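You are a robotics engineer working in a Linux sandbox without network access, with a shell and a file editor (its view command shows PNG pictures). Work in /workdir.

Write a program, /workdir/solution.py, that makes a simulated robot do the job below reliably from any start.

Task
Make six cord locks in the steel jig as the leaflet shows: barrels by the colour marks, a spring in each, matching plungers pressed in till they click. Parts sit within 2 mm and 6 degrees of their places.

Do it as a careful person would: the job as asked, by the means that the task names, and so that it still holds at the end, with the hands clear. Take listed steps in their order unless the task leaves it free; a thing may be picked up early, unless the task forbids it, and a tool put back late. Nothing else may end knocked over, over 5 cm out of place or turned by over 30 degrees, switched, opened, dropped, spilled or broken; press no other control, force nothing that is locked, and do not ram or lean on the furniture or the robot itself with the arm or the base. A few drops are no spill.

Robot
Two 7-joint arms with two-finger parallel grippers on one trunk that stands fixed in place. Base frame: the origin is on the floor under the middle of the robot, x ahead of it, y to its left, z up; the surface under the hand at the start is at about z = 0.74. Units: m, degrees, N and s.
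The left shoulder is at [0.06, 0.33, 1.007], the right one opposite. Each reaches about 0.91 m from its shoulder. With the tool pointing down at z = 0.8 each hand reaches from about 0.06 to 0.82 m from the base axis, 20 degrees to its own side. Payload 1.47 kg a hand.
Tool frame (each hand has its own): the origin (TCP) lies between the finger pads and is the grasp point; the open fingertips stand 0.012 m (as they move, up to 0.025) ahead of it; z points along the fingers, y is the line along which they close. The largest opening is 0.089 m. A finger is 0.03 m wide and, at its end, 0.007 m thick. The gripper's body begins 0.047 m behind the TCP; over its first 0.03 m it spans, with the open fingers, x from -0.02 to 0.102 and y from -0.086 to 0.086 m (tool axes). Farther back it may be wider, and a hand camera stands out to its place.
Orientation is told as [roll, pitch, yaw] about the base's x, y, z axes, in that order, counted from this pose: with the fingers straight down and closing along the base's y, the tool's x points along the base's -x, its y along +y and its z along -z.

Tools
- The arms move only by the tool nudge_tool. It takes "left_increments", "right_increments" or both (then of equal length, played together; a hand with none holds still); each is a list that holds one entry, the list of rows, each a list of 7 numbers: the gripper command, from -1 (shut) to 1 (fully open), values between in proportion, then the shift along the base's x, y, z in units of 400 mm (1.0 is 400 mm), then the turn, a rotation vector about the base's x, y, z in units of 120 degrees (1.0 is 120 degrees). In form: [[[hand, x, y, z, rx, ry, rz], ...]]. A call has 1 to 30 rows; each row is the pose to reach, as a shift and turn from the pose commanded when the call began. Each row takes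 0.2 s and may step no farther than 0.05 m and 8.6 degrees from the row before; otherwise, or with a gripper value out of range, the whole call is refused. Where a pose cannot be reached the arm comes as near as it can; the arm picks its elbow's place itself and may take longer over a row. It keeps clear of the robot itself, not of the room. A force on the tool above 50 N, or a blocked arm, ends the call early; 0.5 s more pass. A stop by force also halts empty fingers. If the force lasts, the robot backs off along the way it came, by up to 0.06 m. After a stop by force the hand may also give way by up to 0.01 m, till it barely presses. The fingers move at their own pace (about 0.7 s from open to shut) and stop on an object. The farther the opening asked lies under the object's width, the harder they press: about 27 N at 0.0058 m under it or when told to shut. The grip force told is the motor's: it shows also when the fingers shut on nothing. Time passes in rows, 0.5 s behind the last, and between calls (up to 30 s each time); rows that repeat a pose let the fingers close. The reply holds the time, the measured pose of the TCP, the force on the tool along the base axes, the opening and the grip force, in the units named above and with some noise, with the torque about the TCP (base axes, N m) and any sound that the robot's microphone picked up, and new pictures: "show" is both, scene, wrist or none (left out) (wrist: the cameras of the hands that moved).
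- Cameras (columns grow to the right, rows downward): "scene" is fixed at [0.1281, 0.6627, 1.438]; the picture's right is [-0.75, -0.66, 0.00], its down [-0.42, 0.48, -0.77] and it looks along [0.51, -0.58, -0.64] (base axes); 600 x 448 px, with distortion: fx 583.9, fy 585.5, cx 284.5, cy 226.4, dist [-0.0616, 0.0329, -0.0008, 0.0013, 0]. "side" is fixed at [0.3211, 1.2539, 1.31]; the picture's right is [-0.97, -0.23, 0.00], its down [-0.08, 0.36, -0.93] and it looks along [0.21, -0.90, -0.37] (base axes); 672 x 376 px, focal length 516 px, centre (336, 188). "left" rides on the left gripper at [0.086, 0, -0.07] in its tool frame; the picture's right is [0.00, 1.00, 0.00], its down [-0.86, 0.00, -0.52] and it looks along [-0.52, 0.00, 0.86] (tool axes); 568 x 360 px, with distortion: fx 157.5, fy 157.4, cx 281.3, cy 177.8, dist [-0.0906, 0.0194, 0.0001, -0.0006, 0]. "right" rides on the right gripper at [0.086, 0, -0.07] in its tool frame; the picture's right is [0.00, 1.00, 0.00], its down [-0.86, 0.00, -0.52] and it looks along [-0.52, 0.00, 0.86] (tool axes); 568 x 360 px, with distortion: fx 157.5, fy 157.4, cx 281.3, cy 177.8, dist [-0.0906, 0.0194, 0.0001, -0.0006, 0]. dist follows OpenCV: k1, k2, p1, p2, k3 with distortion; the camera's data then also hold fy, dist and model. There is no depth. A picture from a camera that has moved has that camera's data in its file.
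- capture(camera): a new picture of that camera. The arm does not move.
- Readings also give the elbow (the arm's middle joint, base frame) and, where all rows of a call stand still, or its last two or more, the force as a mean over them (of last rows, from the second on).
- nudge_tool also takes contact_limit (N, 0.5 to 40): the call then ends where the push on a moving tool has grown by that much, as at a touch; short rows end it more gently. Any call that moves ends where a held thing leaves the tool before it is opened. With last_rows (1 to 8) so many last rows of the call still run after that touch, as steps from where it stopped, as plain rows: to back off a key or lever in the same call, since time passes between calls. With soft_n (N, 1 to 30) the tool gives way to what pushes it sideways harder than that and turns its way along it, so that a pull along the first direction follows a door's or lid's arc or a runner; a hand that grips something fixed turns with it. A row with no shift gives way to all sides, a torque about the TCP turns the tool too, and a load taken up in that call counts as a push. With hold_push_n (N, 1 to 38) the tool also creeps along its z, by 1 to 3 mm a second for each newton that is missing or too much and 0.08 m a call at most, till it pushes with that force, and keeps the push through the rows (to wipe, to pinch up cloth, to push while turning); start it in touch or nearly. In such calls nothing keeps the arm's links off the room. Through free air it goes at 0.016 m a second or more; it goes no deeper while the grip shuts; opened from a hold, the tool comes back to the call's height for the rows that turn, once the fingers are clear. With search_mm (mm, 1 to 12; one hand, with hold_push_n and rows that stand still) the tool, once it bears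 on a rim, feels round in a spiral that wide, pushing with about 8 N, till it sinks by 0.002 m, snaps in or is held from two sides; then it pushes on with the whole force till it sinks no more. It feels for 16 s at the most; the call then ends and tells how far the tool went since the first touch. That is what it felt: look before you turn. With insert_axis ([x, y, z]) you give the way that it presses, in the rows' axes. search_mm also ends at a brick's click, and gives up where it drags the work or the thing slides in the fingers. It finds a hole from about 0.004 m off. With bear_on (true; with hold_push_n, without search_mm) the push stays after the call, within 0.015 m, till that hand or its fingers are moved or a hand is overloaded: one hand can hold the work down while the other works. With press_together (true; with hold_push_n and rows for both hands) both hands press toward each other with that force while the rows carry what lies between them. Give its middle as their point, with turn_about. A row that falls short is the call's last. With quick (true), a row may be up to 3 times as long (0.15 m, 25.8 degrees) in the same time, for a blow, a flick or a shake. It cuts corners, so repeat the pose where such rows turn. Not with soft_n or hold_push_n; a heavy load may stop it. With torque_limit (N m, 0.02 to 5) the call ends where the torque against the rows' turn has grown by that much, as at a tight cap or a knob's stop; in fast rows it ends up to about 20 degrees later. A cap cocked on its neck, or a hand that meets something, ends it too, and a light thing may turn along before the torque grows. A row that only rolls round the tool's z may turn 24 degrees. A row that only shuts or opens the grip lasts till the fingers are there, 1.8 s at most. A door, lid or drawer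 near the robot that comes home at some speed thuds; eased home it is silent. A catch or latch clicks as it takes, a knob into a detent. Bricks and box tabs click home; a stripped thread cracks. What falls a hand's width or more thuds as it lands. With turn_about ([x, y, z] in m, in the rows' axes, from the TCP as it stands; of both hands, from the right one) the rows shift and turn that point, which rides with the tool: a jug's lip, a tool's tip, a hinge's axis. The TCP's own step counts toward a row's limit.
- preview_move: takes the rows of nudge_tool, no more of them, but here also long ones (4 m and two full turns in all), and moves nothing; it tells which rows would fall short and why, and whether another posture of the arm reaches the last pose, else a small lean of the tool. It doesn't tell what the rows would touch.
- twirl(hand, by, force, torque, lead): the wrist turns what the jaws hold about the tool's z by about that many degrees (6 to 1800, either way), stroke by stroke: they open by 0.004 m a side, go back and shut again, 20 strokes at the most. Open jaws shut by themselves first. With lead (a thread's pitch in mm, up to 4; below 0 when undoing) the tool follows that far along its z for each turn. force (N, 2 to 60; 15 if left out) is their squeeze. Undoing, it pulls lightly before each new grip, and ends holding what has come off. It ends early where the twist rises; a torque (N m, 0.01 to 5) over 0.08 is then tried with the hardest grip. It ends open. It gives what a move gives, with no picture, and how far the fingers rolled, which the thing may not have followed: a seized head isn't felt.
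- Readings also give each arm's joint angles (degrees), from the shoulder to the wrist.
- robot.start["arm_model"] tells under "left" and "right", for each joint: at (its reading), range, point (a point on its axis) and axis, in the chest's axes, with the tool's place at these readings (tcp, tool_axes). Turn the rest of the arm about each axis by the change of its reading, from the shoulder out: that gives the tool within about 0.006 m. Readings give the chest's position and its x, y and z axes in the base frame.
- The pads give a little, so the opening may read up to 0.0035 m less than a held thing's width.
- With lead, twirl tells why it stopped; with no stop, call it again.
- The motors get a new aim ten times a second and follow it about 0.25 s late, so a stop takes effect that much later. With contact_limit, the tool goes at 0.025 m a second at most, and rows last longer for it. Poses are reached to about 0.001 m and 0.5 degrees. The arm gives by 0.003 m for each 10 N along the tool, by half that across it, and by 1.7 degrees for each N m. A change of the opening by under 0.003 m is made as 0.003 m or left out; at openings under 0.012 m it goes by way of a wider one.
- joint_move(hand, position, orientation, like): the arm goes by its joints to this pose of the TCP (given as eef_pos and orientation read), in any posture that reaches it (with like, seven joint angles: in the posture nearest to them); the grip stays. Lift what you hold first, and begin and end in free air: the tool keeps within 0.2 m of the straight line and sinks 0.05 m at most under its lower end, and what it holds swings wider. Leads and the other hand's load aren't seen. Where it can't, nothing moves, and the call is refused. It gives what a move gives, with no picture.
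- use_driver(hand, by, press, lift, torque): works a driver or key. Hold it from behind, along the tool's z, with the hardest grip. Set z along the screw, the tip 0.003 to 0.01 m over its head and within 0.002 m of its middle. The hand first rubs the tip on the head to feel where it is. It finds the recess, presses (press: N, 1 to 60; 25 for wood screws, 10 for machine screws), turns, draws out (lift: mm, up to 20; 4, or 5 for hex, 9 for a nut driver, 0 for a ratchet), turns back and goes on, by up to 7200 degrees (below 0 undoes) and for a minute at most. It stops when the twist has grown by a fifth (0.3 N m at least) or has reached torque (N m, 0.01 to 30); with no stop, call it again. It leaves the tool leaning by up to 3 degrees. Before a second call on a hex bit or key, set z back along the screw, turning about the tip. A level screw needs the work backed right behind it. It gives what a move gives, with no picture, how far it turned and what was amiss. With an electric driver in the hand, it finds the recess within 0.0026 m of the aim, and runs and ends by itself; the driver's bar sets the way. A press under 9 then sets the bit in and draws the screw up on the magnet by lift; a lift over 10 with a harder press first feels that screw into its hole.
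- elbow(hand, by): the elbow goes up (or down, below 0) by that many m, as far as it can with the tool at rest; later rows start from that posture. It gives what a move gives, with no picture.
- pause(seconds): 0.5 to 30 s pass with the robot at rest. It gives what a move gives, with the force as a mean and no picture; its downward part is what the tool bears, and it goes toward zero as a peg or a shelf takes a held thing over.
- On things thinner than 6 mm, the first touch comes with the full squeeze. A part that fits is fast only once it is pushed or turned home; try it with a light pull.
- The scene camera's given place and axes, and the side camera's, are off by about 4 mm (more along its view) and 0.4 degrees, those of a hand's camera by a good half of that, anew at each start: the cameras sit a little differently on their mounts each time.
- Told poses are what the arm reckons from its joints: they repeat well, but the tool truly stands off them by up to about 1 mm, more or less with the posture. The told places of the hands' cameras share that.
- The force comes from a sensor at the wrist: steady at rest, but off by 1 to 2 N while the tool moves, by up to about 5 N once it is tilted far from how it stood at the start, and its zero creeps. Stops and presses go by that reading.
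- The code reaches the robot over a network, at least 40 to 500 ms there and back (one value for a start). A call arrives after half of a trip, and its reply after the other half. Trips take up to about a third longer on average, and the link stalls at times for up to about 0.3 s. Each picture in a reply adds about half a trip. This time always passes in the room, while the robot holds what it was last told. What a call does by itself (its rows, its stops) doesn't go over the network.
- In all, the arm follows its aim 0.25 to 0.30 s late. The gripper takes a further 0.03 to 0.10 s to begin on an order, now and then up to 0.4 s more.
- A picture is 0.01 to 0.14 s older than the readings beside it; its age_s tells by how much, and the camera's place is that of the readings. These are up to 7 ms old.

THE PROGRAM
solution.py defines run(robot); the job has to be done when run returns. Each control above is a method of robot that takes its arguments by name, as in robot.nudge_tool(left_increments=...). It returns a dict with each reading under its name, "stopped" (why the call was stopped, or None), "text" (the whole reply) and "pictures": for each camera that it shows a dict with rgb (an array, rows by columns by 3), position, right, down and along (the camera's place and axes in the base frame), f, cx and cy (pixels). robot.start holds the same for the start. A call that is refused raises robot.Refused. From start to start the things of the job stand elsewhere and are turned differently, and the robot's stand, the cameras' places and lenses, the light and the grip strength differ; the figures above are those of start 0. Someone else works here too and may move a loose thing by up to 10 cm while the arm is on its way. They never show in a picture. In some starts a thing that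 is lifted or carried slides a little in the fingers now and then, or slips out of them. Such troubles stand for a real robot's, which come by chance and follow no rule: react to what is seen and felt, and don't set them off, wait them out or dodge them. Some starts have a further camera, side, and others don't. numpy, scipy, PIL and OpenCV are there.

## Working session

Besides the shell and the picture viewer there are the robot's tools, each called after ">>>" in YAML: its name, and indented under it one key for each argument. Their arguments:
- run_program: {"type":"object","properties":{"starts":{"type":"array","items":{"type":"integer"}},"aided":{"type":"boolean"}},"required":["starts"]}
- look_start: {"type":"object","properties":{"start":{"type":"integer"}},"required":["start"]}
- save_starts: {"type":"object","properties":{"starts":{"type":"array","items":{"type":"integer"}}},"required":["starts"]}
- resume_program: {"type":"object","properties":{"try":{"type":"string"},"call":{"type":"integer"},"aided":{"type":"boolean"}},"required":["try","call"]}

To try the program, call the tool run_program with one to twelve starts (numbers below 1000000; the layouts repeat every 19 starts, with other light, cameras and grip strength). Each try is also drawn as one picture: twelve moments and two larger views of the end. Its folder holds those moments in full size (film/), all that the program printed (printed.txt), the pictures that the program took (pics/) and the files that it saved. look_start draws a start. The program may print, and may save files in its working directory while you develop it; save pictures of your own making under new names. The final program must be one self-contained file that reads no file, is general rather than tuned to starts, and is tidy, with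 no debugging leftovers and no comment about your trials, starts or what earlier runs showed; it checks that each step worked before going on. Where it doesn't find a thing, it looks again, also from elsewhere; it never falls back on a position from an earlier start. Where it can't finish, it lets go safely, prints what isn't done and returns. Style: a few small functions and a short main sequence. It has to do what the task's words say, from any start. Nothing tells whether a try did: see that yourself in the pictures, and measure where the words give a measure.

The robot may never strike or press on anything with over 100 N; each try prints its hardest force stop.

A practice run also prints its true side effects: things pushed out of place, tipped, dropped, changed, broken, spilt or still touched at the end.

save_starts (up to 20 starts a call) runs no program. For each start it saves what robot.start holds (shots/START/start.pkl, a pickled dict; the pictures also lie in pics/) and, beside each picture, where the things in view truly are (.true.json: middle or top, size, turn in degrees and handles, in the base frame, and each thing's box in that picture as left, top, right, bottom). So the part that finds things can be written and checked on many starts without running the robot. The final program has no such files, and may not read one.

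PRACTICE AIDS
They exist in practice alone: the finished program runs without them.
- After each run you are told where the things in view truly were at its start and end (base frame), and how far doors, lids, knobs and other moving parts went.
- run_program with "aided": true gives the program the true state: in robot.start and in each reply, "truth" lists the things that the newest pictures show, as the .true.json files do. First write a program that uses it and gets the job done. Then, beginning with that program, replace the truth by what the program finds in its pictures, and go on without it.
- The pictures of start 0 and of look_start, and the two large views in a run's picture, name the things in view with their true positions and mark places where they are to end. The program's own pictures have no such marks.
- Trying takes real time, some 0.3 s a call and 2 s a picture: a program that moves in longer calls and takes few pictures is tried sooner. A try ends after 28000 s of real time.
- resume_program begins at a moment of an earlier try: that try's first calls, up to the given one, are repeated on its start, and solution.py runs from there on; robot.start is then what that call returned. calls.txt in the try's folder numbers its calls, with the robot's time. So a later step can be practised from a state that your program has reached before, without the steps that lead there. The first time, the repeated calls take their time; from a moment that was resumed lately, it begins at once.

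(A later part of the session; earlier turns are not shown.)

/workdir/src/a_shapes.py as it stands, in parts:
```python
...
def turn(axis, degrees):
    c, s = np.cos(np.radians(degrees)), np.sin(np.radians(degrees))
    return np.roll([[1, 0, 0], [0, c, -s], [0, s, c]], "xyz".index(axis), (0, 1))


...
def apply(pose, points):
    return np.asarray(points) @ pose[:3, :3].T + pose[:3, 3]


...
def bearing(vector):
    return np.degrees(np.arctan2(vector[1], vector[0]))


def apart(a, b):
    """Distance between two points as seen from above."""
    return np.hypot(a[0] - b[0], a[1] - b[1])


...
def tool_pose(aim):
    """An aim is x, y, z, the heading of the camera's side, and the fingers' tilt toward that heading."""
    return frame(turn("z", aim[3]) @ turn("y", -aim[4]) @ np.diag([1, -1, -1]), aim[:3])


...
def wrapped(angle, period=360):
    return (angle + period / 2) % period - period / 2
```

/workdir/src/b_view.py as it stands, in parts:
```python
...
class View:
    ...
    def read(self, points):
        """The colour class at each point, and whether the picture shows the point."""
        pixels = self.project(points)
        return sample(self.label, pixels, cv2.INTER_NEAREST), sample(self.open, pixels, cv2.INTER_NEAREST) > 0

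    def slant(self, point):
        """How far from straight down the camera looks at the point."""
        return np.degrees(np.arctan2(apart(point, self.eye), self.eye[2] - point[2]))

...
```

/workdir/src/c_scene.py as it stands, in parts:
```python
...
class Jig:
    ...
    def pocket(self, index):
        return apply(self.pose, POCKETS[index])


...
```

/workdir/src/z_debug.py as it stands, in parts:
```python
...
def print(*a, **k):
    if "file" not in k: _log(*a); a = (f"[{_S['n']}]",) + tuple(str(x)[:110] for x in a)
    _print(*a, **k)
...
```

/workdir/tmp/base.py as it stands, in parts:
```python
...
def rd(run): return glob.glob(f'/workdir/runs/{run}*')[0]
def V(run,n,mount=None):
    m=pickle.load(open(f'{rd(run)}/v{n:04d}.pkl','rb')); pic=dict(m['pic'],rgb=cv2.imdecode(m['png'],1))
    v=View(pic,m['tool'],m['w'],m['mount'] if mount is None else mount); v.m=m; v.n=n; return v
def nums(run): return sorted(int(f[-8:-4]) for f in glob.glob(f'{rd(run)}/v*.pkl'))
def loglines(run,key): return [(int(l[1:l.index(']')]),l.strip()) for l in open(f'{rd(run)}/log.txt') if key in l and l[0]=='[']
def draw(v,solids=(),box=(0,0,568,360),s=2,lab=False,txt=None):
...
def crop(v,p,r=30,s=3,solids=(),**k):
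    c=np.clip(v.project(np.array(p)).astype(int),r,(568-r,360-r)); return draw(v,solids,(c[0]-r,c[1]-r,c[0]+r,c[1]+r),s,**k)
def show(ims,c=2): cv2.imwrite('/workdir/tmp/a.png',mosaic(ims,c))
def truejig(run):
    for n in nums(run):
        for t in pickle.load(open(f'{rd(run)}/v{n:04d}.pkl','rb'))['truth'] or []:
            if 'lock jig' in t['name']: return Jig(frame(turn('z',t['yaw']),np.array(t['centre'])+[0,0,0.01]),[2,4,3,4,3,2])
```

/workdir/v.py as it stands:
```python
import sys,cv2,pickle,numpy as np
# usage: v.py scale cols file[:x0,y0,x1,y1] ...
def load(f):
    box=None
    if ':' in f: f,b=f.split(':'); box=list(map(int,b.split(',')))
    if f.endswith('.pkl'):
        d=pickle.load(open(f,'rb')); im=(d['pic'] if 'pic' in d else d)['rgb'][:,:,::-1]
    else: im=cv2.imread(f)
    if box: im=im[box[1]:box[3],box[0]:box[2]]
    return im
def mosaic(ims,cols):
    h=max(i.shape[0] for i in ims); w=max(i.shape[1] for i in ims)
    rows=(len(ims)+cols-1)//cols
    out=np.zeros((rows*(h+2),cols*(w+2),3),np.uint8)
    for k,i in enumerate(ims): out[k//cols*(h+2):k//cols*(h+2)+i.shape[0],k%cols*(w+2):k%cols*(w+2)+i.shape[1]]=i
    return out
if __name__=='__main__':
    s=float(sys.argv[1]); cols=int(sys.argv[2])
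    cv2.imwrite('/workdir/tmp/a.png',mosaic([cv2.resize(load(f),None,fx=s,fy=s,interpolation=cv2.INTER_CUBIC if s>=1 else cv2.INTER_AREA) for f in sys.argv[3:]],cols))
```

>>> run_program:
  starts: [0,4,12,17,1,2]
  aided: true

```text
start 0: the program ran to its end; ended at 1235 s after 626 calls; force stops 0; side effects: none; picture: runs/010_start0/film.png
truly, at the start (base frame, m): steel lock jig middle [0.699, 0.16, 0.75], turned 102.0 degrees; red flat barrel middle [0.619, 0.361, 0.755], turned -143.0 degrees; large lock spring middle [0.525, 0.015, 0.749], turned -101.0 degrees; blue flat barrel middle [0.703, 0.478, 0.755], turned -97.0 degrees; large lock spring middle [0.622, -0.064, 0.756], turned -41.0 degrees; yellow flat barrel middle [0.593, 0.429, 0.755], turned -163.0 degrees; large lock spring middle [0.534, -0.153, 0.749], turned -164.0 degrees; blue flat barrel middle [0.689, 0.335, 0.755], turned -23.0 degrees; large lock spring middle [0.621, -0.126, 0.756], turned 59.0 degrees; yellow flat barrel middle [0.684, 0.431, 0.755], turned -71.0 degrees; large lock spring middle [0.626, -0.236, 0.749], turned -40.0 degrees; red flat barrel middle [0.573, 0.275, 0.755], turned 110.0 degrees; large lock spring middle [0.538, -0.115, 0.749], turned -96.0 degrees; red flat plunger middle [0.721, -0.111, 0.761], turned -91.0 degrees; blue flat plunger middle [0.676, -0.053, 0.761], turned -91.0 degrees; yellow flat plunger middle [0.882, -0.132, 0.748], turned -152.0 degrees
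truly, at the end (base frame, m): steel lock jig middle [0.698, 0.16, 0.75], turned 101.0 degrees; red flat barrel middle [0.67, 0.267, 0.765], turned 102.0 degrees; blue flat barrel middle [0.685, 0.18, 0.766], turned 101.0 degrees; yellow flat barrel middle [0.68, 0.223, 0.765], turned 101.0 degrees; blue flat barrel middle [0.705, 0.094, 0.765], turned -79.0 degrees; yellow flat barrel middle [0.697, 0.137, 0.765], turned -78.0 degrees; red flat barrel middle [0.714, 0.051, 0.765], turned 102.0 degrees; red flat plunger middle [0.67, 0.267, 0.785], turned -78.0 degrees; blue flat plunger middle [0.705, 0.094, 0.785], turned -79.0 degrees; yellow flat plunger middle [0.882, -0.132, 0.748], turned -152.0 degrees; blue flat plunger middle [0.442, 0.018, 0.754], turned -44.0 degrees; yellow flat plunger middle [0.697, 0.137, 0.785], turned -78.0 degrees; red flat plunger middle [0.714, 0.051, 0.785], turned -79.0 degrees; orange back stop middle [0.595, -0.495, 0.746], turned -10.0 degrees; silver stripper plate middle [0.63, -0.368, 0.758], turned -87.0 degrees; purple pack middle [0.613, 0.62, 0.75], turned 1.0 degrees
[365] Trouble: pocket 4 isn't ready for its plunger
[402] Trouble: the plunger in pocket 4 doesn't click
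[433] Trouble: the plunger in pocket 4 doesn't click
[466] Trouble: the plunger in pocket 4 doesn't click
[497] Trouble: the plunger in pocket 4 doesn't click
[528] Trouble: the plunger in pocket 4 doesn't click
[559] Trouble: the plunger in pocket 4 doesn't click
[590] Trouble: the plunger in pocket 4 doesn't click
[621] Trouble: the plunger in pocket 4 doesn't click
[621] progress [3, 3, 3, 3, 2, 3] [True, True, True, False, False, True]
[626] calls 626 real s 1317 moves 983 pics 119

start 4: the program ran to its end; ended at 1232 s after 631 calls; force stops 0; side effects: none; picture: runs/010_start4/film.png
truly, at the start (base frame, m): steel lock jig middle [0.641, 0.059, 0.75], turned -19.0 degrees; red flat barrel middle [0.441, 0.272, 0.755], turned 161.0 degrees; large lock spring middle [0.428, -0.013, 0.749], turned 12.0 degrees; blue flat barrel middle [0.682, 0.463, 0.755], turned -102.0 degrees; large lock spring middle [0.506, -0.094, 0.749], turned 143.0 degrees; yellow flat barrel middle [0.682, 0.397, 0.755], turned 143.0 degrees; large lock spring middle [0.517, -0.13, 0.749], turned -56.0 degrees; blue flat barrel middle [0.608, 0.22, 0.755], turned 122.0 degrees; large lock spring middle [0.618, -0.17, 0.756], turned 60.0 degrees; yellow flat barrel middle [0.735, 0.437, 0.755], turned 22.0 degrees; large lock spring middle [0.658, -0.287, 0.749], turned 163.0 degrees; red flat barrel middle [0.742, 0.334, 0.755], turned -164.0 degrees; large lock spring middle [0.519, -0.241, 0.749], turned -100.0 degrees; red flat plunger middle [0.787, -0.169, 0.748], turned 89.0 degrees; blue flat plunger middle [0.672, -0.097, 0.761], turned -90.0 degrees; yellow flat plunger middle [0.875, -0.277, 0.748], turned -129.0 degrees
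truly, at the end (base frame, m): steel lock jig middle [0.641, 0.059, 0.75], turned -19.0 degrees; red flat barrel middle [0.539, 0.101, 0.765], turned 161.0 degrees; large lock spring middle [0.581, 0.087, 0.761], turned 30.0 degrees; blue flat barrel middle [0.664, 0.058, 0.765], turned 161.0 degrees; yellow flat barrel middle [0.622, 0.072, 0.765], turned 161.0 degrees; blue flat barrel middle [0.581, 0.086, 0.765], turned 161.0 degrees; yellow flat barrel middle [0.706, 0.043, 0.765], turned -19.0 degrees; red flat barrel middle [0.747, 0.029, 0.765], turned 160.0 degrees; red flat plunger middle [0.747, 0.029, 0.785], turned 162.0 degrees; blue flat plunger middle [0.581, 0.086, 0.785], turned -19.0 degrees; yellow flat plunger middle [0.421, 0.019, 0.754], turned -45.0 degrees; blue flat plunger middle [0.664, 0.058, 0.785], turned -19.0 degrees; yellow flat plunger middle [0.622, 0.072, 0.785], turned 161.0 degrees; red flat plunger middle [0.539, 0.101, 0.785], turned -19.0 degrees; orange back stop middle [0.595, -0.545, 0.746], turned -10.0 degrees; silver stripper plate middle [0.63, -0.418, 0.758], turned -87.0 degrees
[201] Trouble: the spring isn't to be seen in pocket 5
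[231] Trouble: pocket 5 isn't ready for its spring
[496] Trouble: pocket 5 isn't ready for its plunger
[520] Trouble: no spring is in sight that a hand can take
[542] Trouble: no spring is in sight that a hand can take
[562] Trouble: no spring is in sight that a hand can take
[584] Trouble: no spring is in sight that a hand can take
[604] Trouble: no spring is in sight that a hand can take
[626] Trouble: no spring is in sight that a hand can take
[626] progress [3, 3, 3, 3, 1, 3] [True, True, True, True, False, True]
[631] calls 631 real s 1301 moves 954 pics 125

start 12: the program ran to its end; ended at 4990 s after 1877 calls; force stops 0; side effects: none; picture: runs/010_start12/film.png
truly, at the start (base frame, m): steel lock jig middle [0.568, 0.248, 0.75], turned 67.0 degrees; red flat barrel middle [0.465, 0.433, 0.755], turned 174.0 degrees; large lock spring middle [0.407, 0.096, 0.749], turned -143.0 degrees; blue flat barrel middle [0.656, 0.419, 0.755], turned 84.0 degrees; large lock spring middle [0.461, 0.075, 0.749], turned -90.0 degrees; yellow flat barrel middle [0.397, 0.455, 0.755], turned 16.0 degrees; large lock spring middle [0.518, -0.039, 0.756], turned 10.0 degrees; blue flat barrel middle [0.713, 0.371, 0.755], turned 170.0 degrees; large lock spring middle [0.518, -0.07, 0.756], turned 60.0 degrees; yellow flat barrel middle [0.699, 0.537, 0.755], turned 153.0 degrees; large lock spring middle [0.518, -0.101, 0.756], turned 110.0 degrees; red flat barrel middle [0.712, 0.441, 0.755], turned -11.0 degrees; large lock spring middle [0.474, -0.102, 0.745], turned 105.0 degrees; red flat plunger middle [0.757, -0.067, 0.748], turned 13.0 degrees; blue flat plunger middle [0.572, 0.003, 0.761], turned -90.0 degrees; yellow flat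 plunger middle [0.715, -0.045, 0.748], turned -83.0 degrees
truly, at the end (base frame, m): steel lock jig middle [0.567, 0.248, 0.75], turned 68.0 degrees; red flat barrel middle [0.52, 0.148, 0.765], turned -112.0 degrees; large lock spring middle [0.537, 0.189, 0.761], turned -33.0 degrees; blue flat barrel middle [0.57, 0.271, 0.765], turned 68.0 degrees; large lock spring middle [0.52, 0.149, 0.761], turned -13.0 degrees; yellow flat barrel middle [0.554, 0.231, 0.765], turned 68.0 degrees; blue flat barrel middle [0.537, 0.189, 0.765], turned -112.0 degrees; yellow flat barrel middle [0.587, 0.312, 0.765], turned -112.0 degrees; red flat barrel middle [0.604, 0.353, 0.765], turned -112.0 degrees; red flat plunger middle [0.604, 0.353, 0.785], turned -112.0 degrees; blue flat plunger middle [0.537, 0.189, 0.785], turned -114.0 degrees; yellow flat plunger middle [0.587, 0.312, 0.785], turned 68.0 degrees; blue flat plunger middle [0.57, 0.271, 0.785], turned -112.0 degrees; yellow flat plunger middle [0.554, 0.231, 0.785], turned 68.0 degrees; red flat plunger middle [0.52, 0.148, 0.785], turned -112.0 degrees; orange back stop middle [0.495, -0.445, 0.746], turned -10.0 degrees
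[25] Trouble: the barrel isn't where it seemed to be
[1564] Trouble: the move was stopped: stopped in row 4 (left hand): the held thing left the tool; the commanded pose is now th
[1733] Trouble: the plunger isn't where it seemed to be
[1872] progress [3, 3, 3, 3, 3, 3] [True, True, True, True, True, True]
[1877] calls 1877 real s 3637 moves 2896 pics 242

start 17: the program ran to its end; ended at 1225 s after 660 calls; force stops 0; side effects: none; picture: runs/010_start17/film.png
truly, at the start (base frame, m): steel lock jig middle [0.624, 0.048, 0.75], turned 34.0 degrees; red flat barrel middle [0.527, 0.21, 0.755], turned 93.0 degrees; large lock spring middle [0.453, -0.019, 0.749], turned -149.0 degrees; blue flat barrel middle [0.685, 0.408, 0.755], turned -80.0 degrees; large lock spring middle [0.605, -0.077, 0.749], turned 156.0 degrees; yellow flat barrel middle [0.622, 0.413, 0.755], turned 47.0 degrees; large lock spring middle [0.568, -0.189, 0.756], turned 10.0 degrees; blue flat barrel middle [0.741, 0.229, 0.755], turned 120.0 degrees; large lock spring middle [0.45, -0.082, 0.749], turned 165.0 degrees; yellow flat barrel middle [0.684, 0.234, 0.755], turned 93.0 degrees; large lock spring middle [0.568, -0.251, 0.756], turned 110.0 degrees; red flat barrel middle [0.572, 0.363, 0.755], turned 20.0 degrees; large lock spring middle [0.541, -0.319, 0.745], turned 174.0 degrees; red flat plunger middle [0.707, -0.23, 0.748], turned 9.0 degrees; blue flat plunger middle [0.622, -0.147, 0.761], turned -90.0 degrees; yellow flat plunger middle [0.662, -0.351, 0.748], turned -147.0 degrees
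truly, at the end (base frame, m): steel lock jig middle [0.624, 0.048, 0.75], turned 34.0 degrees; red flat barrel middle [0.53, -0.008, 0.765], turned 34.0 degrees; large lock spring middle [0.565, 0.017, 0.761], turned -167.0 degrees; blue flat barrel middle [0.64, 0.065, 0.765], turned -147.0 degrees; large lock spring middle [0.529, -0.008, 0.761], turned -156.0 degrees; yellow flat barrel middle [0.676, 0.09, 0.765], turned 33.0 degrees; large lock spring middle [0.639, 0.065, 0.761], turned 20.0 degrees; blue flat barrel middle [0.566, 0.016, 0.765], turned -146.0 degrees; large lock spring middle [0.603, 0.042, 0.761], turned 170.0 degrees; yellow flat barrel middle [0.603, 0.041, 0.765], turned 34.0 degrees; large lock spring middle [0.713, 0.114, 0.761], turned -15.0 degrees; red flat barrel middle [0.712, 0.114, 0.765], turned 34.0 degrees; large lock spring middle [0.676, 0.09, 0.761], turned -28.0 degrees; red flat plunger middle [0.707, -0.23, 0.748], turned 9.0 degrees; blue flat plunger middle [0.566, 0.016, 0.785], turned -146.0 degrees; yellow flat plunger middle [0.676, 0.09, 0.785], turned 33.0 degrees
[193] Trouble: the move was stopped: stopped in row 4 (right hand): the held thing left the tool; the commanded pose is now t
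[229] Trouble: the spring isn't where it seemed to be
[260] Trouble: the move was stopped: stopped in row 10 (right hand): the held thing left the tool; the commanded pose is now 
[292] Trouble: the jig is no longer where it was
[388] Trouble: the jig is no longer where it was
[593] Trouble: no plunger is in sight that a hand can take
[613] Trouble: no plunger is in sight that a hand can take
[635] Trouble: no plunger is in sight that a hand can take
[655] Trouble: no plunger is in sight that a hand can take
[655] progress [3, 3, 3, 3, 3, 2] [True, True, True, True, True, False]
[660] calls 660 real s 1326 moves 937 pics 142

start 1: the program ran to its end; ended at 862 s after 487 calls; force stops 0; side effects: none; picture: runs/010_start1/film.png
truly, at the start (base frame, m): steel lock jig middle [0.626, 0.221, 0.75], turned 36.0 degrees; red flat barrel middle [0.618, 0.455, 0.755], turned -110.0 degrees; large lock spring middle [0.574, 0.032, 0.756], turned -91.0 degrees; blue flat barrel middle [0.573, 0.455, 0.755], turned 150.0 degrees; large lock spring middle [0.574, 0.001, 0.756], turned -41.0 degrees; yellow flat barrel middle [0.396, 0.381, 0.755], turned -86.0 degrees; large lock spring middle [0.573, -0.03, 0.756], turned 9.0 degrees; blue flat barrel middle [0.687, 0.442, 0.755], turned -75.0 degrees; large lock spring middle [0.43, -0.082, 0.749], turned 97.0 degrees; yellow flat barrel middle [0.806, 0.455, 0.755], turned 173.0 degrees; large lock spring middle [0.573, -0.092, 0.756], turned 109.0 degrees; red flat barrel middle [0.577, 0.393, 0.755], turned 71.0 degrees; large lock spring middle [0.505, -0.191, 0.749], turned 143.0 degrees; red flat plunger middle [0.673, -0.047, 0.761], turned -91.0 degrees; blue flat plunger middle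 [0.628, 0.012, 0.761], turned -91.0 degrees; yellow flat plunger middle [0.798, -0.182, 0.748], turned -9.0 degrees
truly, at the end (base frame, m): steel lock jig middle [0.626, 0.221, 0.75], turned 36.0 degrees; red flat barrel middle [0.712, 0.29, 0.765], turned -144.0 degrees; blue flat barrel middle [0.64, 0.239, 0.765], turned -144.0 degrees; yellow flat barrel middle [0.605, 0.213, 0.765], turned -144.0 degrees; large lock spring middle [0.533, 0.161, 0.761], turned 49.0 degrees; blue flat barrel middle [0.569, 0.187, 0.765], turned 36.0 degrees; large lock spring middle [0.57, 0.188, 0.761], turned 155.0 degrees; yellow flat barrel middle [0.676, 0.265, 0.765], turned -144.0 degrees; large lock spring middle [0.711, 0.29, 0.761], turned -154.0 degrees; red flat barrel middle [0.533, 0.162, 0.765], turned 35.0 degrees; large lock spring middle [0.605, 0.213, 0.761], turned -113.0 degrees; red flat plunger middle [0.533, 0.162, 0.785], turned -145.0 degrees; blue flat plunger middle [0.569, 0.187, 0.785], turned -144.0 degrees; yellow flat plunger middle [0.676, 0.265, 0.785], turned 36.0 degrees; blue flat plunger middle [0.64, 0.239, 0.785], turned -144.0 degrees; yellow flat plunger middle [0.605, 0.213, 0.785], turned 36.0 degrees
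[112] Trouble: the jig is no longer where it was
[413] Trouble: the plunger isn't where it seemed to be
[482] progress [3, 3, 3, 3, 3, 3] [True, True, True, True, True, True]
[487] calls 487 real s 967 moves 740 pics 86

start 2: the program ran to its end; ended at 740 s after 420 calls; force stops 0; side effects: none; picture: runs/010_start2/film.png
truly, at the start (base frame, m): steel lock jig middle [0.606, 0.165, 0.75], turned 151.0 degrees; red flat barrel middle [0.623, 0.347, 0.755], turned -141.0 degrees; blue flat barrel middle [0.567, 0.376, 0.755], turned -91.0 degrees; large lock spring middle [0.473, 0.008, 0.749], turned -175.0 degrees; yellow flat barrel middle [0.503, 0.399, 0.755], turned 119.0 degrees; large lock spring middle [0.463, -0.127, 0.749], turned 93.0 degrees; blue flat barrel middle [0.683, 0.305, 0.755], turned -24.0 degrees; large lock spring middle [0.37, -0.079, 0.749], turned -72.0 degrees; yellow flat barrel middle [0.708, 0.465, 0.755], turned 129.0 degrees; large lock spring middle [0.401, -0.14, 0.749], turned -7.0 degrees; red flat barrel middle [0.572, 0.318, 0.755], turned -97.0 degrees; large lock spring middle [0.385, -0.252, 0.749], turned 36.0 degrees; red flat plunger middle [0.668, -0.155, 0.761], turned -90.0 degrees; blue flat plunger middle [0.622, -0.097, 0.761], turned -90.0 degrees; yellow flat plunger middle [0.727, -0.311, 0.748], turned 180.0 degrees; blue flat plunger middle [0.622, -0.213, 0.761], turned -90.0 degrees
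truly, at the end (base frame, m): steel lock jig middle [0.606, 0.165, 0.75], turned 151.0 degrees; red flat barrel middle [0.507, 0.213, 0.765], turned 151.0 degrees; blue flat barrel middle [0.584, 0.171, 0.765], turned -29.0 degrees; large lock spring middle [0.699, 0.108, 0.761], turned -175.0 degrees; yellow flat barrel middle [0.622, 0.149, 0.765], turned 151.0 degrees; large lock spring middle [0.621, 0.149, 0.761], turned 102.0 degrees; blue flat barrel middle [0.661, 0.128, 0.765], turned -29.0 degrees; large lock spring middle [0.584, 0.171, 0.761], turned -46.0 degrees; yellow flat barrel middle [0.546, 0.192, 0.765], turned 151.0 degrees; large lock spring middle [0.545, 0.191, 0.761], turned -6.0 degrees; red flat barrel middle [0.7, 0.108, 0.765], turned -29.0 degrees; large lock spring middle [0.507, 0.213, 0.761], turned -23.0 degrees; red flat plunger middle [0.7, 0.108, 0.785], turned -28.0 degrees; blue flat plunger middle [0.584, 0.171, 0.785], turned -29.0 degrees; yellow flat plunger middle [0.546, 0.192, 0.785], turned -29.0 degrees; blue flat plunger middle [0.661, 0.128, 0.785], turned -29.0 degrees
[218] Trouble: the hand fell short of its aim
[241] Trouble: the hand fell short of its aim
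[415] progress [3, 3, 3, 3, 3, 3] [True, True, True, True, True, True]
[420] calls 420 real s 826 moves 633 pics 77
```

```bash
cd /workdir && cat > tmp/t22.py <<'E'
exec(open('/workdir/tmp/base.py').read())
def insp(run):
    return [(n,int(l.split()[2]),int(l.split()[4])) for n,l in loglines(run,'inspect ')]
ims=[]
for run,sel in (('010_start0',lambda n,i:i==3),('010_start4',lambda n,i:i==4)):
    j=truejig(run)
    for n,i,r in insp(run):
        if sel(n,i):
            v=V(run,n); p=j.pocket(i)+[0,0,0.02]; ims.append(crop(v,p,32,3,txt=f"{n} p{i} ->{r} sl{v.slant(p):.0f}"))
show(ims,7)
E
python3 tmp/t22.py; for r in 010_start17 010_start1; do grep -B4 "jig is no longer" runs/$r/log.txt | sed 's/\.0\b//g; s/, /,/g; s/   */ /g' | cut -c1-150; done
```

```text
[287] go r [510.4,-273.2,806.8,-0,40] J [-18,18,36,157,33,-37,-21]
[288] lower f=4 short=0 [510.4,-273.2,776.8,-0,40] F [0,0.1,0.3] w 19.6
[291] go r [658.4,78.3,856,33,40] J [16,62,50,59,111,-41,-141]
[292] in hand TRUE larg spring d=[0.1,-0.3,-0] yaw=-140 tilt=0 w 9.9
[292] Trouble: the jig is no longer where it was
--
[383] go r [569.5,-251.6,814,-30,30] J [71,27,-57,137,-3,7,54]
[384] lower f=4 short=0.2 [569.5,-251.6,784.3,-30,30] F [0.6,0.1,0.4] w 18.7
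[387] go r [678.5,92.3,856,34,30] J [37,44,-3,84,3,22,-1]
[388] in hand TRUE larg spring d=[1.1,-0,2.2] yaw=-179 tilt=43 w 9.9
[388] Trouble: the jig is no longer where it was
[107] go l [794.3,456.6,808,-4,60] J [-32,57,20,97,-24,-28,-6]
[108] lower f=4 short=0 [794.3,456.6,778.2,-4,60] F [0,0.5,0] w 27.2
[111] go l [689.9,274.2,856.2,36,60] J [35,49,-10,94,95,-45,-45]
[112] in hand TRUE yell barrel d=[0.3,1.3,0] yaw=-146 tilt=1 w 17.9
[112] Trouble: the jig is no longer where it was
```

View /workdir/tmp/a.png

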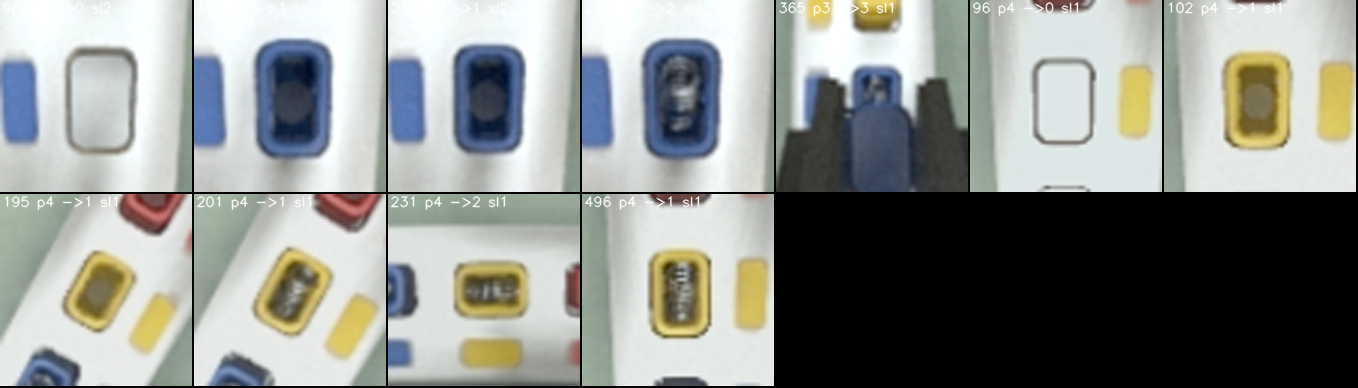

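```bash
cd /workdir && cat > lg.sh <<'E'
#!/bin/bash
# lg.sh run from to [width] [exclude regexp]
awk -F'[][]' -v a=$2 -v b=$3 '$2>=a && $2<=b' /workdir/runs/$1*/log.txt | grep -v "^\[[0-9]*\]     [bsp][0-9]" | grep -Ev "${5:- go }" | sed 's/\.0\b//g; s/, /,/g; s/   */ /g' | cut -c1-${4:-170}
E
./lg.sh 010_start4 185 201 150; echo; grep -n "inspect 3" runs/010_start0/log.txt | head -4 | cut -c1-120; for r in 010_start0 010_start4 010_start17 010_start1 010_start2; do echo $r; grep -E "in hand TRUE larg|inspect.*spring" runs/$r/log.txt | sed 's/\.0\b//g; s/, /,/g; s/   */ /g; s/TRUE larg spring//; s/yaw=[-0-9]* //' | paste -s -d' ' | cut -c1-900; done
```

```text
[189] seen spring7@[518.7,-241.1,749] up=[0,0,1] yaw=0 q=0.69 TRUE larg spring d=[0.3,0.1,0] yaw=-100 tilt=0
[191] lower f=4 short=0 [522,-240.2,776.5,15,20] F [0,-0.3,0.2] w 18
[195] in hand TRUE larg spring d=[0.4,-0.2,0.5] yaw=-103 tilt=0 w 9.9
[195] inspect 4 -> 1 
[197] lower f=4 short=0 [709.2,44.3,810.2,11,20] F [0,-0.1,0.4] w 9.9
[201] inspect 4 -> 1 TRUE yell barrel d=[0.2,-0.7,0] yaw=-19 tilt=0
[201] Trouble: the spring isn't to be seen in pocket 5

76:[98]    inspect 3 -> 0 
80:[104]    inspect 3 -> 1 TRUE blue barrel d=[0.2, 0.3, 0.0] yaw=101.0 tilt=0
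171:[216]    inspect 3 -> 1 
175:[222]    inspect 3 -> 2 TRUE larg spring d=[1.2, -1.5, 8.0] yaw=56.0 tilt=31
010_start0
[140] in hand  d=[1.3,-0.2,0.5] tilt=1 w 9.6 [146] inspect 0 -> 2  d=[1.6,0.3,0] tilt=0 [156] in hand  d=[-0.1,0.3,0.1] tilt=1 w 10 [162] inspect 1 -> 2  d=[1,-0.2,0] tilt=0 [172] in hand  d=[0.3,1,-0.3] tilt=1 w 10 [178] inspect 2 -> 2  d=[-0.6,0.6,0] tilt=0 [216] in hand  d=[-0.1,0.7,-0.5] tilt=1 w 9.6 [222] inspect 3 -> 2  d=[1.2,-1.5,8] tilt=31 [246] in hand  d=[-0.1,-0.5,0.7] tilt=0 w 9.6 [252] inspect 4 -> 2  d=[0.8,0.4,0] tilt=0 [262] in hand  d=[-0,0.4,0.3] tilt=0 w 10 [268] inspect 5 -> 2  d=[0.2,0.6,0] tilt=0
010_start4
[128] in hand  d=[0.5,-0.4,-0.8] tilt=1 w 9.9 [134] inspect 0 -> 2  d=[0.7,0.6,0] tilt=0 [144] in hand  d=[0.6,-1.1,-0.4] tilt=1 w 9.9 [150] inspect 1 -> 2  d=[0.2,-0.3,0] tilt=0 [161] in hand  d=[-1.1,-0.1,-7.5] tilt=0 w 9.6 [167] inspect 2 -> 2  d=[0.5,-0,0] tilt=0 [178] in hand  d=[0.2,-0.6,-0.3] tilt=0 w 9.9 [184] inspect 3 -> 2  d=[1.5,0.2,0] tilt=0 [195] in hand  d=[0.4,-0.2,0.5] tilt=0 w 9.9 [231] in hand  d=[0,0.2,-0.4] tilt=1 w 9.6 [268] in hand  d=[0.1,-0.4,0.3] tilt=1 w 9.9 [274] inspect 5 -> 2  d=[0.2,-0.4,0] tilt=0
010_start17
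[130] in hand  d=[1.1,0.4,0.5] tilt=0 w 9.9 [136] inspect 0 -> 2  d=[1.2,0.3,0] tilt=0 [146] in hand  d=[0.8,0.6,0.1] tilt=0 w 9.7 [152] inspect 1 -> 2  d=[0.2,1.2,0] tilt=0 [162] in hand  d=[1,0.7,0.3] tilt=0 w 9.7 [168] inspect 2 -> 2  d=[1.6,1.5,0] tilt=0 [178] in hand  d=[1.3,0.3,0.1] tilt=0 w 9.9 [184] inspect 3 -> 2  d=[-0.2,1,0] tilt=0 [292] in hand  d=[0.1,-0.3,-0] tilt=0 w 9.9 [329] in hand  d=[0.1,-0.4,-0.4] tilt=0 w 9.9 [335] inspect 4 -> 2  d=[1,-0,0] tilt=0 [388] in hand  d=[1.1,-0,2.2] tilt=43 w 9.9 [437] in hand  d=[0.9,-0,-0.2] tilt=1 w 9.7 [443] inspect 5 -> 2  d=[1.1,-0.2,0] tilt=0
010_start1
[164] in hand  d=[-0.8,-0.8,1] tilt=1 w 10.1 [170] inspect 0 -> 2  d=[0.4,0.1,0] tilt=0 [180] in hand  d=[0.3,-0,0] tilt=1 w 10.1 [186] inspect 1 -> 2  d=[0.7,0.3,0] tilt=0 [196] in hand  d=[0,0.1,0.8] tilt=1 w 10.1 [202] inspect 2 -> 2  d=[-0.1,-0.6,0] tilt=0 [218] in hand  d=[0,0.7,-0.1] tilt=1 w 10.1 [224] inspect 3 -> 2  d=[1,-0.2,0] tilt=0 [234] in hand  d=[0.1,0.6,-0.4] tilt=0 w 9.5 [240] inspect 4 -> 2  d=[1.1,0.2,0] tilt=0 [250] in hand  d=[-0.6,0,0.5] tilt=0 w 10.1 [256] inspect 5 -> 2  d=[-0.5,0.4,0] tilt=0
010_start2
[127] in hand  d=[-0.4,-0.3,-0.6] tilt=0 w 10 [133] inspect 0 -> 2  d=[0.8,-0.4,0] tilt=0 [143] in hand  d=[0.3,-0.2,0.2] tilt=0 w 10 [149] inspect 1 -> 2  d=[39.1,-21.7,0] tilt=0 [159] in hand  d=[0.3,-0.5,0.3] tilt=1 w 9.5 [165] inspect 2 -> 2  d=[0.2,-0.5,0] tilt=0 [175] in hand  d=[-0.1,0.5,0.3] tilt=1 w 9.5 [181] inspect 3 -> 2  d=[0.7,-0.8,0] tilt=0 [191] in hand  d=[0.1,-0.2,0.1] tilt=0 w 10 [197] inspect 4 -> 2  d=[0.3,-0,0] tilt=0 [208] in hand  d=[0.3,0,0.2] tilt=1 w 10 [214] inspect 5 -> 2  d=[0.9,-0.6,0] tilt=0
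```

```bash
cd /workdir && cat > tmp/t23.py <<'E'
exec(open('/workdir/tmp/base.py').read())
def M(run,n): return pickle.load(open(f'{rd(run)}/v{n:04d}.pkl','rb'))
for run in sys.argv[1:]:
    L=[l.strip() for l in open(f'{rd(run)}/log.txt')]; j=truejig(run); yaw=bearing(j.pose[:,0]); R=turn('z',yaw)
    for k,l in enumerate(L):
        if 'in hand TRUE larg' in l and 'inspect' in L[k+1] and L[k+1].split()[-1]=='1':
            n=int(l[1:l.index(']')]); m=M(run,n); i=int(L[k+1].split()[2]); rest=[x for x in L[k+2:k+9]]
            lo=[x for x in rest if 'lower' in x][0]; fe=[x for x in rest if 'feel' in x]; ins=[x for x in rest if 'inspect' in x]
            if not ins: continue
            src=fe[-1] if fe else lo
            aim=np.array(eval(re.search(r'\[[-0-9., ]+\]',src[6:]).group(0)),float); aim[:3]/=1000
            n2=int(ins[0][1:ins[0].index(']')]); T=M(run,n2)['truth']; p=j.pocket(i)
            bar=min((t for t in T if 'barrel' in t['name']),key=lambda t:apart(t['centre'],p)); sp=min((t for t in T if 'spring' in t['name']),key=lambda t:apart(t['centre'],p))
            d=np.array(eval(re.search(r'd=(\[.*?\])',l).group(1)))/1000; dt=m['tool'][:3,:3].T@d
            pos=apply(tool_pose(aim),m['load'][2][:3,3]+dt); e=R.T@(pos-bar['centre'])*1000
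            print(run[4:],n,f"head {wrapped(aim[3]-yaw,180):4.0f} tilt {aim[4]:3.0f} err long {e[0]:5.1f} narrow {e[1]:5.1f} feel {len(fe)} -> z {sp['centre'][2]} tilt {sp['tilt']}", (R.T@(np.array(sp['centre'])-bar['centre'])*1000)[:2].round(1))
E
python3 tmp/t23.py 010_start0 010_start4 010_start17 010_start1 010_start2 010_start12
```

```text
start0 140 head   29 tilt  10 err long  -0.7 narrow  -1.3 feel 0 -> z 0.761 tilt 0 [-0.2 -1. ]
start0 156 head   -1 tilt  -0 err long   0.2 narrow  -0.1 feel 0 -> z 0.761 tilt 0 [-0.2 -1. ]
start0 172 head   -1 tilt  -0 err long   1.3 narrow  -0.2 feel 0 -> z 0.761 tilt 0 [1.2 0.8]
start0 216 head   -1 tilt   0 err long   0.4 narrow   0.1 feel 0 -> z 0.769 tilt 31 [-2.2 -0.6]
start0 246 head   -1 tilt  10 err long   0.2 narrow   0.7 feel 0 -> z 0.761 tilt 0 [ 1.  -0.2]
start0 262 head   -1 tilt  31 err long  -0.6 narrow   0.7 feel 0 -> z 0.761 tilt 0 [0. 0.]
start4 128 head    0 tilt   0 err long  -0.2 narrow   0.1 feel 0 -> z 0.761 tilt 0 [-0.3  0.9]
start4 144 head    0 tilt  -0 err long  -0.7 narrow   0.2 feel 0 -> z 0.761 tilt 0 [-1.3  0.6]
start4 161 head    0 tilt   0 err long  -2.3 narrow  -0.9 feel 0 -> z 0.761 tilt 0 [-0.9 -0.3]
start4 178 head    0 tilt   0 err long  -0.6 narrow  -0.0 feel 0 -> z 0.761 tilt 0 [0.6 1.3]
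start4 195 head   30 tilt  20 err long  -0.0 narrow   0.4 feel 0 -> z 0.769 tilt 45 [0. 0.]
start4 268 head    0 tilt  20 err long   0.0 narrow  -0.3 feel 0 -> z 0.761 tilt 0 [0. 0.]
start17 130 head   -1 tilt   0 err long   0.1 narrow   0.2 feel 0 -> z 0.761 tilt 0 [0. 0.]
start17 146 head   -1 tilt   0 err long   0.7 narrow   0.3 feel 0 -> z 0.761 tilt 0 [0.6 0.8]
start17 162 head   -1 tilt   0 err long  -0.3 narrow   0.7 feel 0 -> z 0.761 tilt 0 [0.6 0.8]
start17 178 head   -1 tilt  -0 err long   0.8 narrow  -1.6 feel 0 -> z 0.761 tilt 0 [0. 0.]
start17 329 head    0 tilt   0 err long  -1.2 narrow   0.0 feel 0 -> z 0.761 tilt 0 [0. 0.]
start17 437 head    0 tilt   0 err long   1.0 narrow  -0.2 feel 0 -> z 0.761 tilt 0 [ 0.8 -0.6]
start1 130 head   -1 tilt   0 err long   0.1 narrow   0.2 feel 0 -> z 0.761 tilt 0 [0. 0.]
start1 146 head   -1 tilt   0 err long   0.7 narrow   0.3 feel 0 -> z 0.761 tilt 0 [0.6 0.8]
start1 162 head   -1 tilt   0 err long  -0.3 narrow   0.7 feel 0 -> z 0.761 tilt 0 [0.6 0.8]
start1 178 head   -1 tilt  -0 err long   0.8 narrow  -1.6 feel 0 -> z 0.761 tilt 0 [0. 0.]
start1 329 head    0 tilt   0 err long  -1.2 narrow   0.0 feel 0 -> z 0.761 tilt 0 [0. 0.]
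start1 437 head    0 tilt   0 err long   1.0 narrow  -0.2 feel 0 -> z 0.761 tilt 0 [ 0.8 -0.6]
start2 127 head    0 tilt   0 err long   0.9 narrow   0.5 feel 0 -> z 0.761 tilt 0 [0. 0.]
start2 143 head    1 tilt  20 err long  -0.2 narrow   0.6 feel 0 -> z 0.761 tilt 0 [-44.8   0.3]
start2 159 head    0 tilt   0 err long   0.6 narrow   0.3 feel 0 -> z 0.761 tilt 0 [0.9 0.5]
start2 175 head    0 tilt  -0 err long   0.8 narrow   0.0 feel 0 -> z 0.761 tilt 0 [-0.5  0.9]
start2 191 head    0 tilt   0 err long  -0.0 narrow   0.3 feel 0 -> z 0.761 tilt 0 [0. 0.]
start2 208 head    0 tilt  -0 err long   0.4 narrow   0.8 feel 0 -> z 0.761 tilt 0 [-0.5  0.9]
start12 155 head    1 tilt   0 err long  -0.1 narrow   0.1 feel 0 -> z 0.761 tilt 0 [-0.4  0.9]
start12 171 head    1 tilt   0 err long  -0.2 narrow   0.7 feel 0 -> z 0.761 tilt 0 [-0.4  0.9]
start12 189 head    1 tilt   0 err long   0.1 narrow   0.0 feel 0 -> z 0.761 tilt 0 [0. 0.]
start12 207 head    1 tilt   0 err long  -0.6 narrow   0.7 feel 0 -> z 0.761 tilt 0 [-0.4  0.9]
start12 223 head    1 tilt   0 err long   2.0 narrow   0.6 feel 0 -> z 0.761 tilt 0 [-0.4  0.9]
start12 1614 head    1 tilt   0 err long   0.7 narrow  -0.6 feel 0 -> z 0.761 tilt 0 [ 0.4 -0.9]
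```

```bash
cd /workdir && sed -i "s#^def rd(run).*#def rd(run): return sorted(glob.glob(f'/workdir/runs/{run}*'),key=len)[0]#" tmp/base.py && sed -i 's#/workdir/runs/$1\*/log.txt#$(ls -d /workdir/runs/$1* | head -1)/log.txt#' lg.sh && ./lg.sh 010_start4 194 200 150 XXX; sed -n 194,200p runs/010_start4/calls.txt; cat > solution.py <<'E'
import numpy as np, cv2
def run(robot):
    def look(tag):
        r = robot.capture(camera='right'); p = np.array(r['right_eef_pos'])
        t = min((t for t in r['truth'] if 'spring' in t['name']), key=lambda t: np.linalg.norm(t['centre'] - p))
        print(tag, p, r['right_width'], r['right_force'], t['centre'], t['tilt'])
        cv2.imwrite(tag + '.png', r['pictures']['right']['rgb'][130:290, 204:364, ::-1])
    look('a')
    for k, w in enumerate((0.007, 0.013, 0.019)):
        robot.nudge_tool(right_increments=[[[w / 0.0888 * 2 - 1, 0, 0, 0, 0, 0, 0]] * 3]); look('b%d' % k)
E
```

```text
[194] go r [649.4,33.6,856,11,20] J [47,39,-17,89,4,35,22]
[195] in hand TRUE larg spring d=[0.4,-0.2,0.5] yaw=-103 tilt=0 w 9.9
[195] inspect 4 -> 1 
[196] go r [709.2,44.3,830.2,11,20] J [40,53,-14,68,6,41,19]
[197] lower f=4 short=0 [709.2,44.3,810.2,11,20] F [0,-0.1,0.4] w 9.9
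[200] go r [649.9,32.7,842,11,20] J [46,40,-16,89,4,34,22]
194 342.9 s nudge_tool
195 343.1 s capture
196 345.2 s nudge_tool
197 348.1 s nudge_tool
198 349.5 s nudge_tool
199 350.6 s nudge_tool
200 352.4 s nudge_tool
```

>>> resume_program:
  try: "010_start4"
  call: 197
  aided: true

```text
start 4: the program crashed; ended at 348 s after 1 calls; force stops 0; side effects: flat spring is still touched; picture: runs/011_start4/film.png
truly, at the start (base frame, m): steel lock jig middle [0.641, 0.059, 0.75], turned -19.0 degrees; red flat barrel middle [0.441, 0.272, 0.755], turned 161.0 degrees; large lock spring middle [0.428, -0.013, 0.749], turned 12.0 degrees; blue flat barrel middle [0.682, 0.463, 0.755], turned -102.0 degrees; large lock spring middle [0.506, -0.094, 0.749], turned 143.0 degrees; yellow flat barrel middle [0.682, 0.397, 0.755], turned 143.0 degrees; large lock spring middle [0.517, -0.13, 0.749], turned -56.0 degrees; blue flat barrel middle [0.608, 0.22, 0.755], turned 122.0 degrees; large lock spring middle [0.618, -0.17, 0.756], turned 60.0 degrees; yellow flat barrel middle [0.735, 0.437, 0.755], turned 22.0 degrees; large lock spring middle [0.658, -0.287, 0.749], turned 163.0 degrees; red flat barrel middle [0.742, 0.334, 0.755], turned -164.0 degrees; large lock spring middle [0.519, -0.241, 0.749], turned -100.0 degrees; red flat plunger middle [0.787, -0.169, 0.748], turned 89.0 degrees; blue flat plunger middle [0.672, -0.097, 0.761], turned -90.0 degrees; yellow flat plunger middle [0.875, -0.277, 0.748], turned -129.0 degrees
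truly, at the end (base frame, m): steel lock jig middle [0.641, 0.059, 0.75], turned -19.0 degrees; red flat barrel middle [0.539, 0.101, 0.765], turned 161.0 degrees; large lock spring middle [0.58, 0.087, 0.761], turned 31.0 degrees; blue flat barrel middle [0.664, 0.058, 0.765], turned 161.0 degrees; yellow flat barrel middle [0.623, 0.072, 0.765], turned 161.0 degrees; blue flat barrel middle [0.581, 0.086, 0.765], turned 161.0 degrees; yellow flat barrel middle [0.706, 0.043, 0.765], turned -19.0 degrees; large lock spring middle [0.658, -0.287, 0.749], turned 163.0 degrees; red flat barrel middle [0.747, 0.03, 0.765], turned 160.0 degrees; large lock spring middle [0.705, 0.043, 0.783], turned -86.0 degrees; red flat plunger middle [0.787, -0.169, 0.748], turned 89.0 degrees; blue flat plunger middle [0.672, -0.097, 0.761], turned -90.0 degrees; yellow flat plunger middle [0.875, -0.277, 0.748], turned -129.0 degrees; blue flat plunger middle [0.568, -0.303, 0.748], turned 127.0 degrees; yellow flat plunger middle [0.672, -0.155, 0.761], turned -90.0 degrees; red flat plunger middle [0.76, -0.106, 0.748], turned 172.0 degrees
Traceback (most recent call last):
  File "solution.py", line 8, in run
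    look('a')
    ~~~~^^^^^
  File "solution.py", line 4, in look
    r = robot.capture(camera='right'); p = np.array(r['right_eef_pos'])
                                                    ~^^^^^^^^^^^^^^^^^
KeyError: 'right_eef_pos'
```

```bash
cd /workdir && cat > solution.py <<'E'
import numpy as np, cv2
def run(robot):
    S = dict(r=robot.start)
    def look(tag):
        c = robot.capture(camera='right'); r = S['r']; p = np.array(r['right_eef_pos'])
        t = min((t for t in c['truth'] if 'spring' in t['name']), key=lambda t: np.linalg.norm(t['centre'] - p))
        print(tag, p, r['right_width'], r['right_force'], t['centre'], t['tilt'])
        cv2.imwrite(tag + '.png', c['pictures']['right']['rgb'][130:290, 204:364, ::-1])
    look('a')
    for k, w in enumerate((0.007, 0.013, 0.019)):
        S['r'] = robot.nudge_tool(right_increments=[[[w / 0.0888 * 2 - 1, 0, 0, 0, 0, 0, 0]] * 3]); look('b%d' % k)
E
```

```text
(no output)
```

>>> resume_program:
  try: "010_start4"
  call: 197
  aided: true

```text
start 4: the program ran to its end; ended at 353 s after 7 calls; force stops 0; side effects: none; picture: runs/012_start4/film.png
truly, at the start (base frame, m): steel lock jig middle [0.641, 0.059, 0.75], turned -19.0 degrees; red flat barrel middle [0.441, 0.272, 0.755], turned 161.0 degrees; large lock spring middle [0.428, -0.013, 0.749], turned 12.0 degrees; blue flat barrel middle [0.682, 0.463, 0.755], turned -102.0 degrees; large lock spring middle [0.506, -0.094, 0.749], turned 143.0 degrees; yellow flat barrel middle [0.682, 0.397, 0.755], turned 143.0 degrees; large lock spring middle [0.517, -0.13, 0.749], turned -56.0 degrees; blue flat barrel middle [0.608, 0.22, 0.755], turned 122.0 degrees; large lock spring middle [0.618, -0.17, 0.756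], turned 60.0 degrees; yellow flat barrel middle [0.735, 0.437, 0.755], turned 22.0 degrees; large lock spring middle [0.658, -0.287, 0.749], turned 163.0 degrees; red flat barrel middle [0.742, 0.334, 0.755], turned -164.0 degrees; large lock spring middle [0.519, -0.241, 0.749], turned -100.0 degrees; red flat plunger middle [0.787, -0.169, 0.748], turned 89.0 degrees; blue flat plunger middle [0.672, -0.097, 0.761], turned -90.0 degrees; yellow flat plunger middle [0.875, -0.277, 0.748], turned -129.0 degrees
truly, at the end (base frame, m): steel lock jig middle [0.641, 0.059, 0.75], turned -19.0 degrees; red flat barrel middle [0.539, 0.101, 0.765], turned 161.0 degrees; blue flat barrel middle [0.664, 0.058, 0.765], turned 161.0 degrees; yellow flat barrel middle [0.623, 0.072, 0.765], turned 161.0 degrees; blue flat barrel middle [0.581, 0.086, 0.765], turned 161.0 degrees; yellow flat barrel middle [0.706, 0.043, 0.765], turned -19.0 degrees; large lock spring middle [0.658, -0.287, 0.749], turned 163.0 degrees; red flat barrel middle [0.747, 0.03, 0.765], turned 160.0 degrees; large lock spring middle [0.706, 0.044, 0.761], turned -103.0 degrees; red flat plunger middle [0.787, -0.169, 0.748], turned 89.0 degrees; blue flat plunger middle [0.672, -0.097, 0.761], turned -90.0 degrees; yellow flat plunger middle [0.875, -0.277, 0.748], turned -129.0 degrees; blue flat plunger middle [0.568, -0.303, 0.748], turned 127.0 degrees; yellow flat plunger middle [0.672, -0.155, 0.761], turned -90.0 degrees; red flat plunger middle [0.76, -0.106, 0.748], turned 172.0 degrees; lock leaflet middle [0.919, 0.085, 0.873], turned -97.0 degrees
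a [0.7091 0.0442 0.8098] 0.0099 [0.0, -0.1, 0.4] [0.705, 0.044, 0.782] 0
b0 [0.7091 0.0442 0.8102] 0.0099 [0.0, 0.1, 0.2] [0.705, 0.044, 0.783] 0
b1 [0.7091 0.0442 0.8102] 0.0132 [0.1, -0.3, 0.0] [0.706, 0.044, 0.761] 0
b2 [0.7091 0.0442 0.8102] 0.0192 [0.0, -0.5, 0.5] [0.706, 0.044, 0.761] 0
```

```bash
cd /workdir && cat > solution.py <<'E'
import numpy as np, cv2
def run(robot):
    S = dict(r=robot.start)
    def look(tag):
        c = robot.capture(camera='right'); r = S['r']; p = np.array(r['right_eef_pos'])
        t = min((t for t in c['truth'] if 'spring' in t['name']), key=lambda t: np.linalg.norm(t['centre'] - p))
        print(tag, p, r['right_width'], r['right_force'], t['centre'], t['tilt'], t['size'])
        cv2.imwrite(tag + '.png', c['pictures']['right']['rgb'][130:290, 204:364, ::-1])
    for k, w in enumerate((0.0189,)):
        S['r'] = robot.nudge_tool(right_increments=[[[w / 0.0888 * 2 - 1, 0, 0, 0, 0, 0, 0]] * 3]); look('b%d' % k)
E
```

```text
(no output)
```

>>> resume_program:
  try: "010_start4"
  call: 197
  aided: true

```text
start 4: the program ran to its end; ended at 350 s after 2 calls; force stops 0; side effects: none; picture: runs/013_start4/film.png
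truly, at the start (base frame, m): steel lock jig middle [0.641, 0.059, 0.75], turned -19.0 degrees; red flat barrel middle [0.441, 0.272, 0.755], turned 161.0 degrees; large lock spring middle [0.428, -0.013, 0.749], turned 12.0 degrees; blue flat barrel middle [0.682, 0.463, 0.755], turned -102.0 degrees; large lock spring middle [0.506, -0.094, 0.749], turned 143.0 degrees; yellow flat barrel middle [0.682, 0.397, 0.755], turned 143.0 degrees; large lock spring middle [0.517, -0.13, 0.749], turned -56.0 degrees; blue flat barrel middle [0.608, 0.22, 0.755], turned 122.0 degrees; large lock spring middle [0.618, -0.17, 0.756], turned 60.0 degrees; yellow flat barrel middle [0.735, 0.437, 0.755], turned 22.0 degrees; large lock spring middle [0.658, -0.287, 0.749], turned 163.0 degrees; red flat barrel middle [0.742, 0.334, 0.755], turned -164.0 degrees; large lock spring middle [0.519, -0.241, 0.749], turned -100.0 degrees; red flat plunger middle [0.787, -0.169, 0.748], turned 89.0 degrees; blue flat plunger middle [0.672, -0.097, 0.761], turned -90.0 degrees; yellow flat plunger middle [0.875, -0.277, 0.748], turned -129.0 degrees
truly, at the end (base frame, m): steel lock jig middle [0.641, 0.059, 0.75], turned -19.0 degrees; red flat barrel middle [0.539, 0.101, 0.765], turned 161.0 degrees; blue flat barrel middle [0.664, 0.058, 0.765], turned 161.0 degrees; yellow flat barrel middle [0.623, 0.072, 0.765], turned 161.0 degrees; blue flat barrel middle [0.581, 0.086, 0.765], turned 161.0 degrees; yellow flat barrel middle [0.706, 0.043, 0.765], turned -19.0 degrees; large lock spring middle [0.658, -0.287, 0.749], turned 163.0 degrees; red flat barrel middle [0.747, 0.03, 0.765], turned 160.0 degrees; large lock spring middle [0.705, 0.043, 0.761], turned -87.0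 degrees; red flat plunger middle [0.787, -0.169, 0.748], turned 89.0 degrees; blue flat plunger middle [0.672, -0.097, 0.761], turned -90.0 degrees; yellow flat plunger middle [0.875, -0.277, 0.748], turned -129.0 degrees; blue flat plunger middle [0.568, -0.303, 0.748], turned 127.0 degrees; yellow flat plunger middle [0.672, -0.155, 0.761], turned -90.0 degrees; red flat plunger middle [0.76, -0.106, 0.748], turned 172.0 degrees; lock leaflet middle [0.919, 0.085, 0.873], turned -97.0 degrees
b0 [0.7091 0.0442 0.81  ] 0.0189 [0.0, -0.1, 0.4] [0.705, 0.043, 0.761] 0 [0.01, 0.01, 0.018]
```

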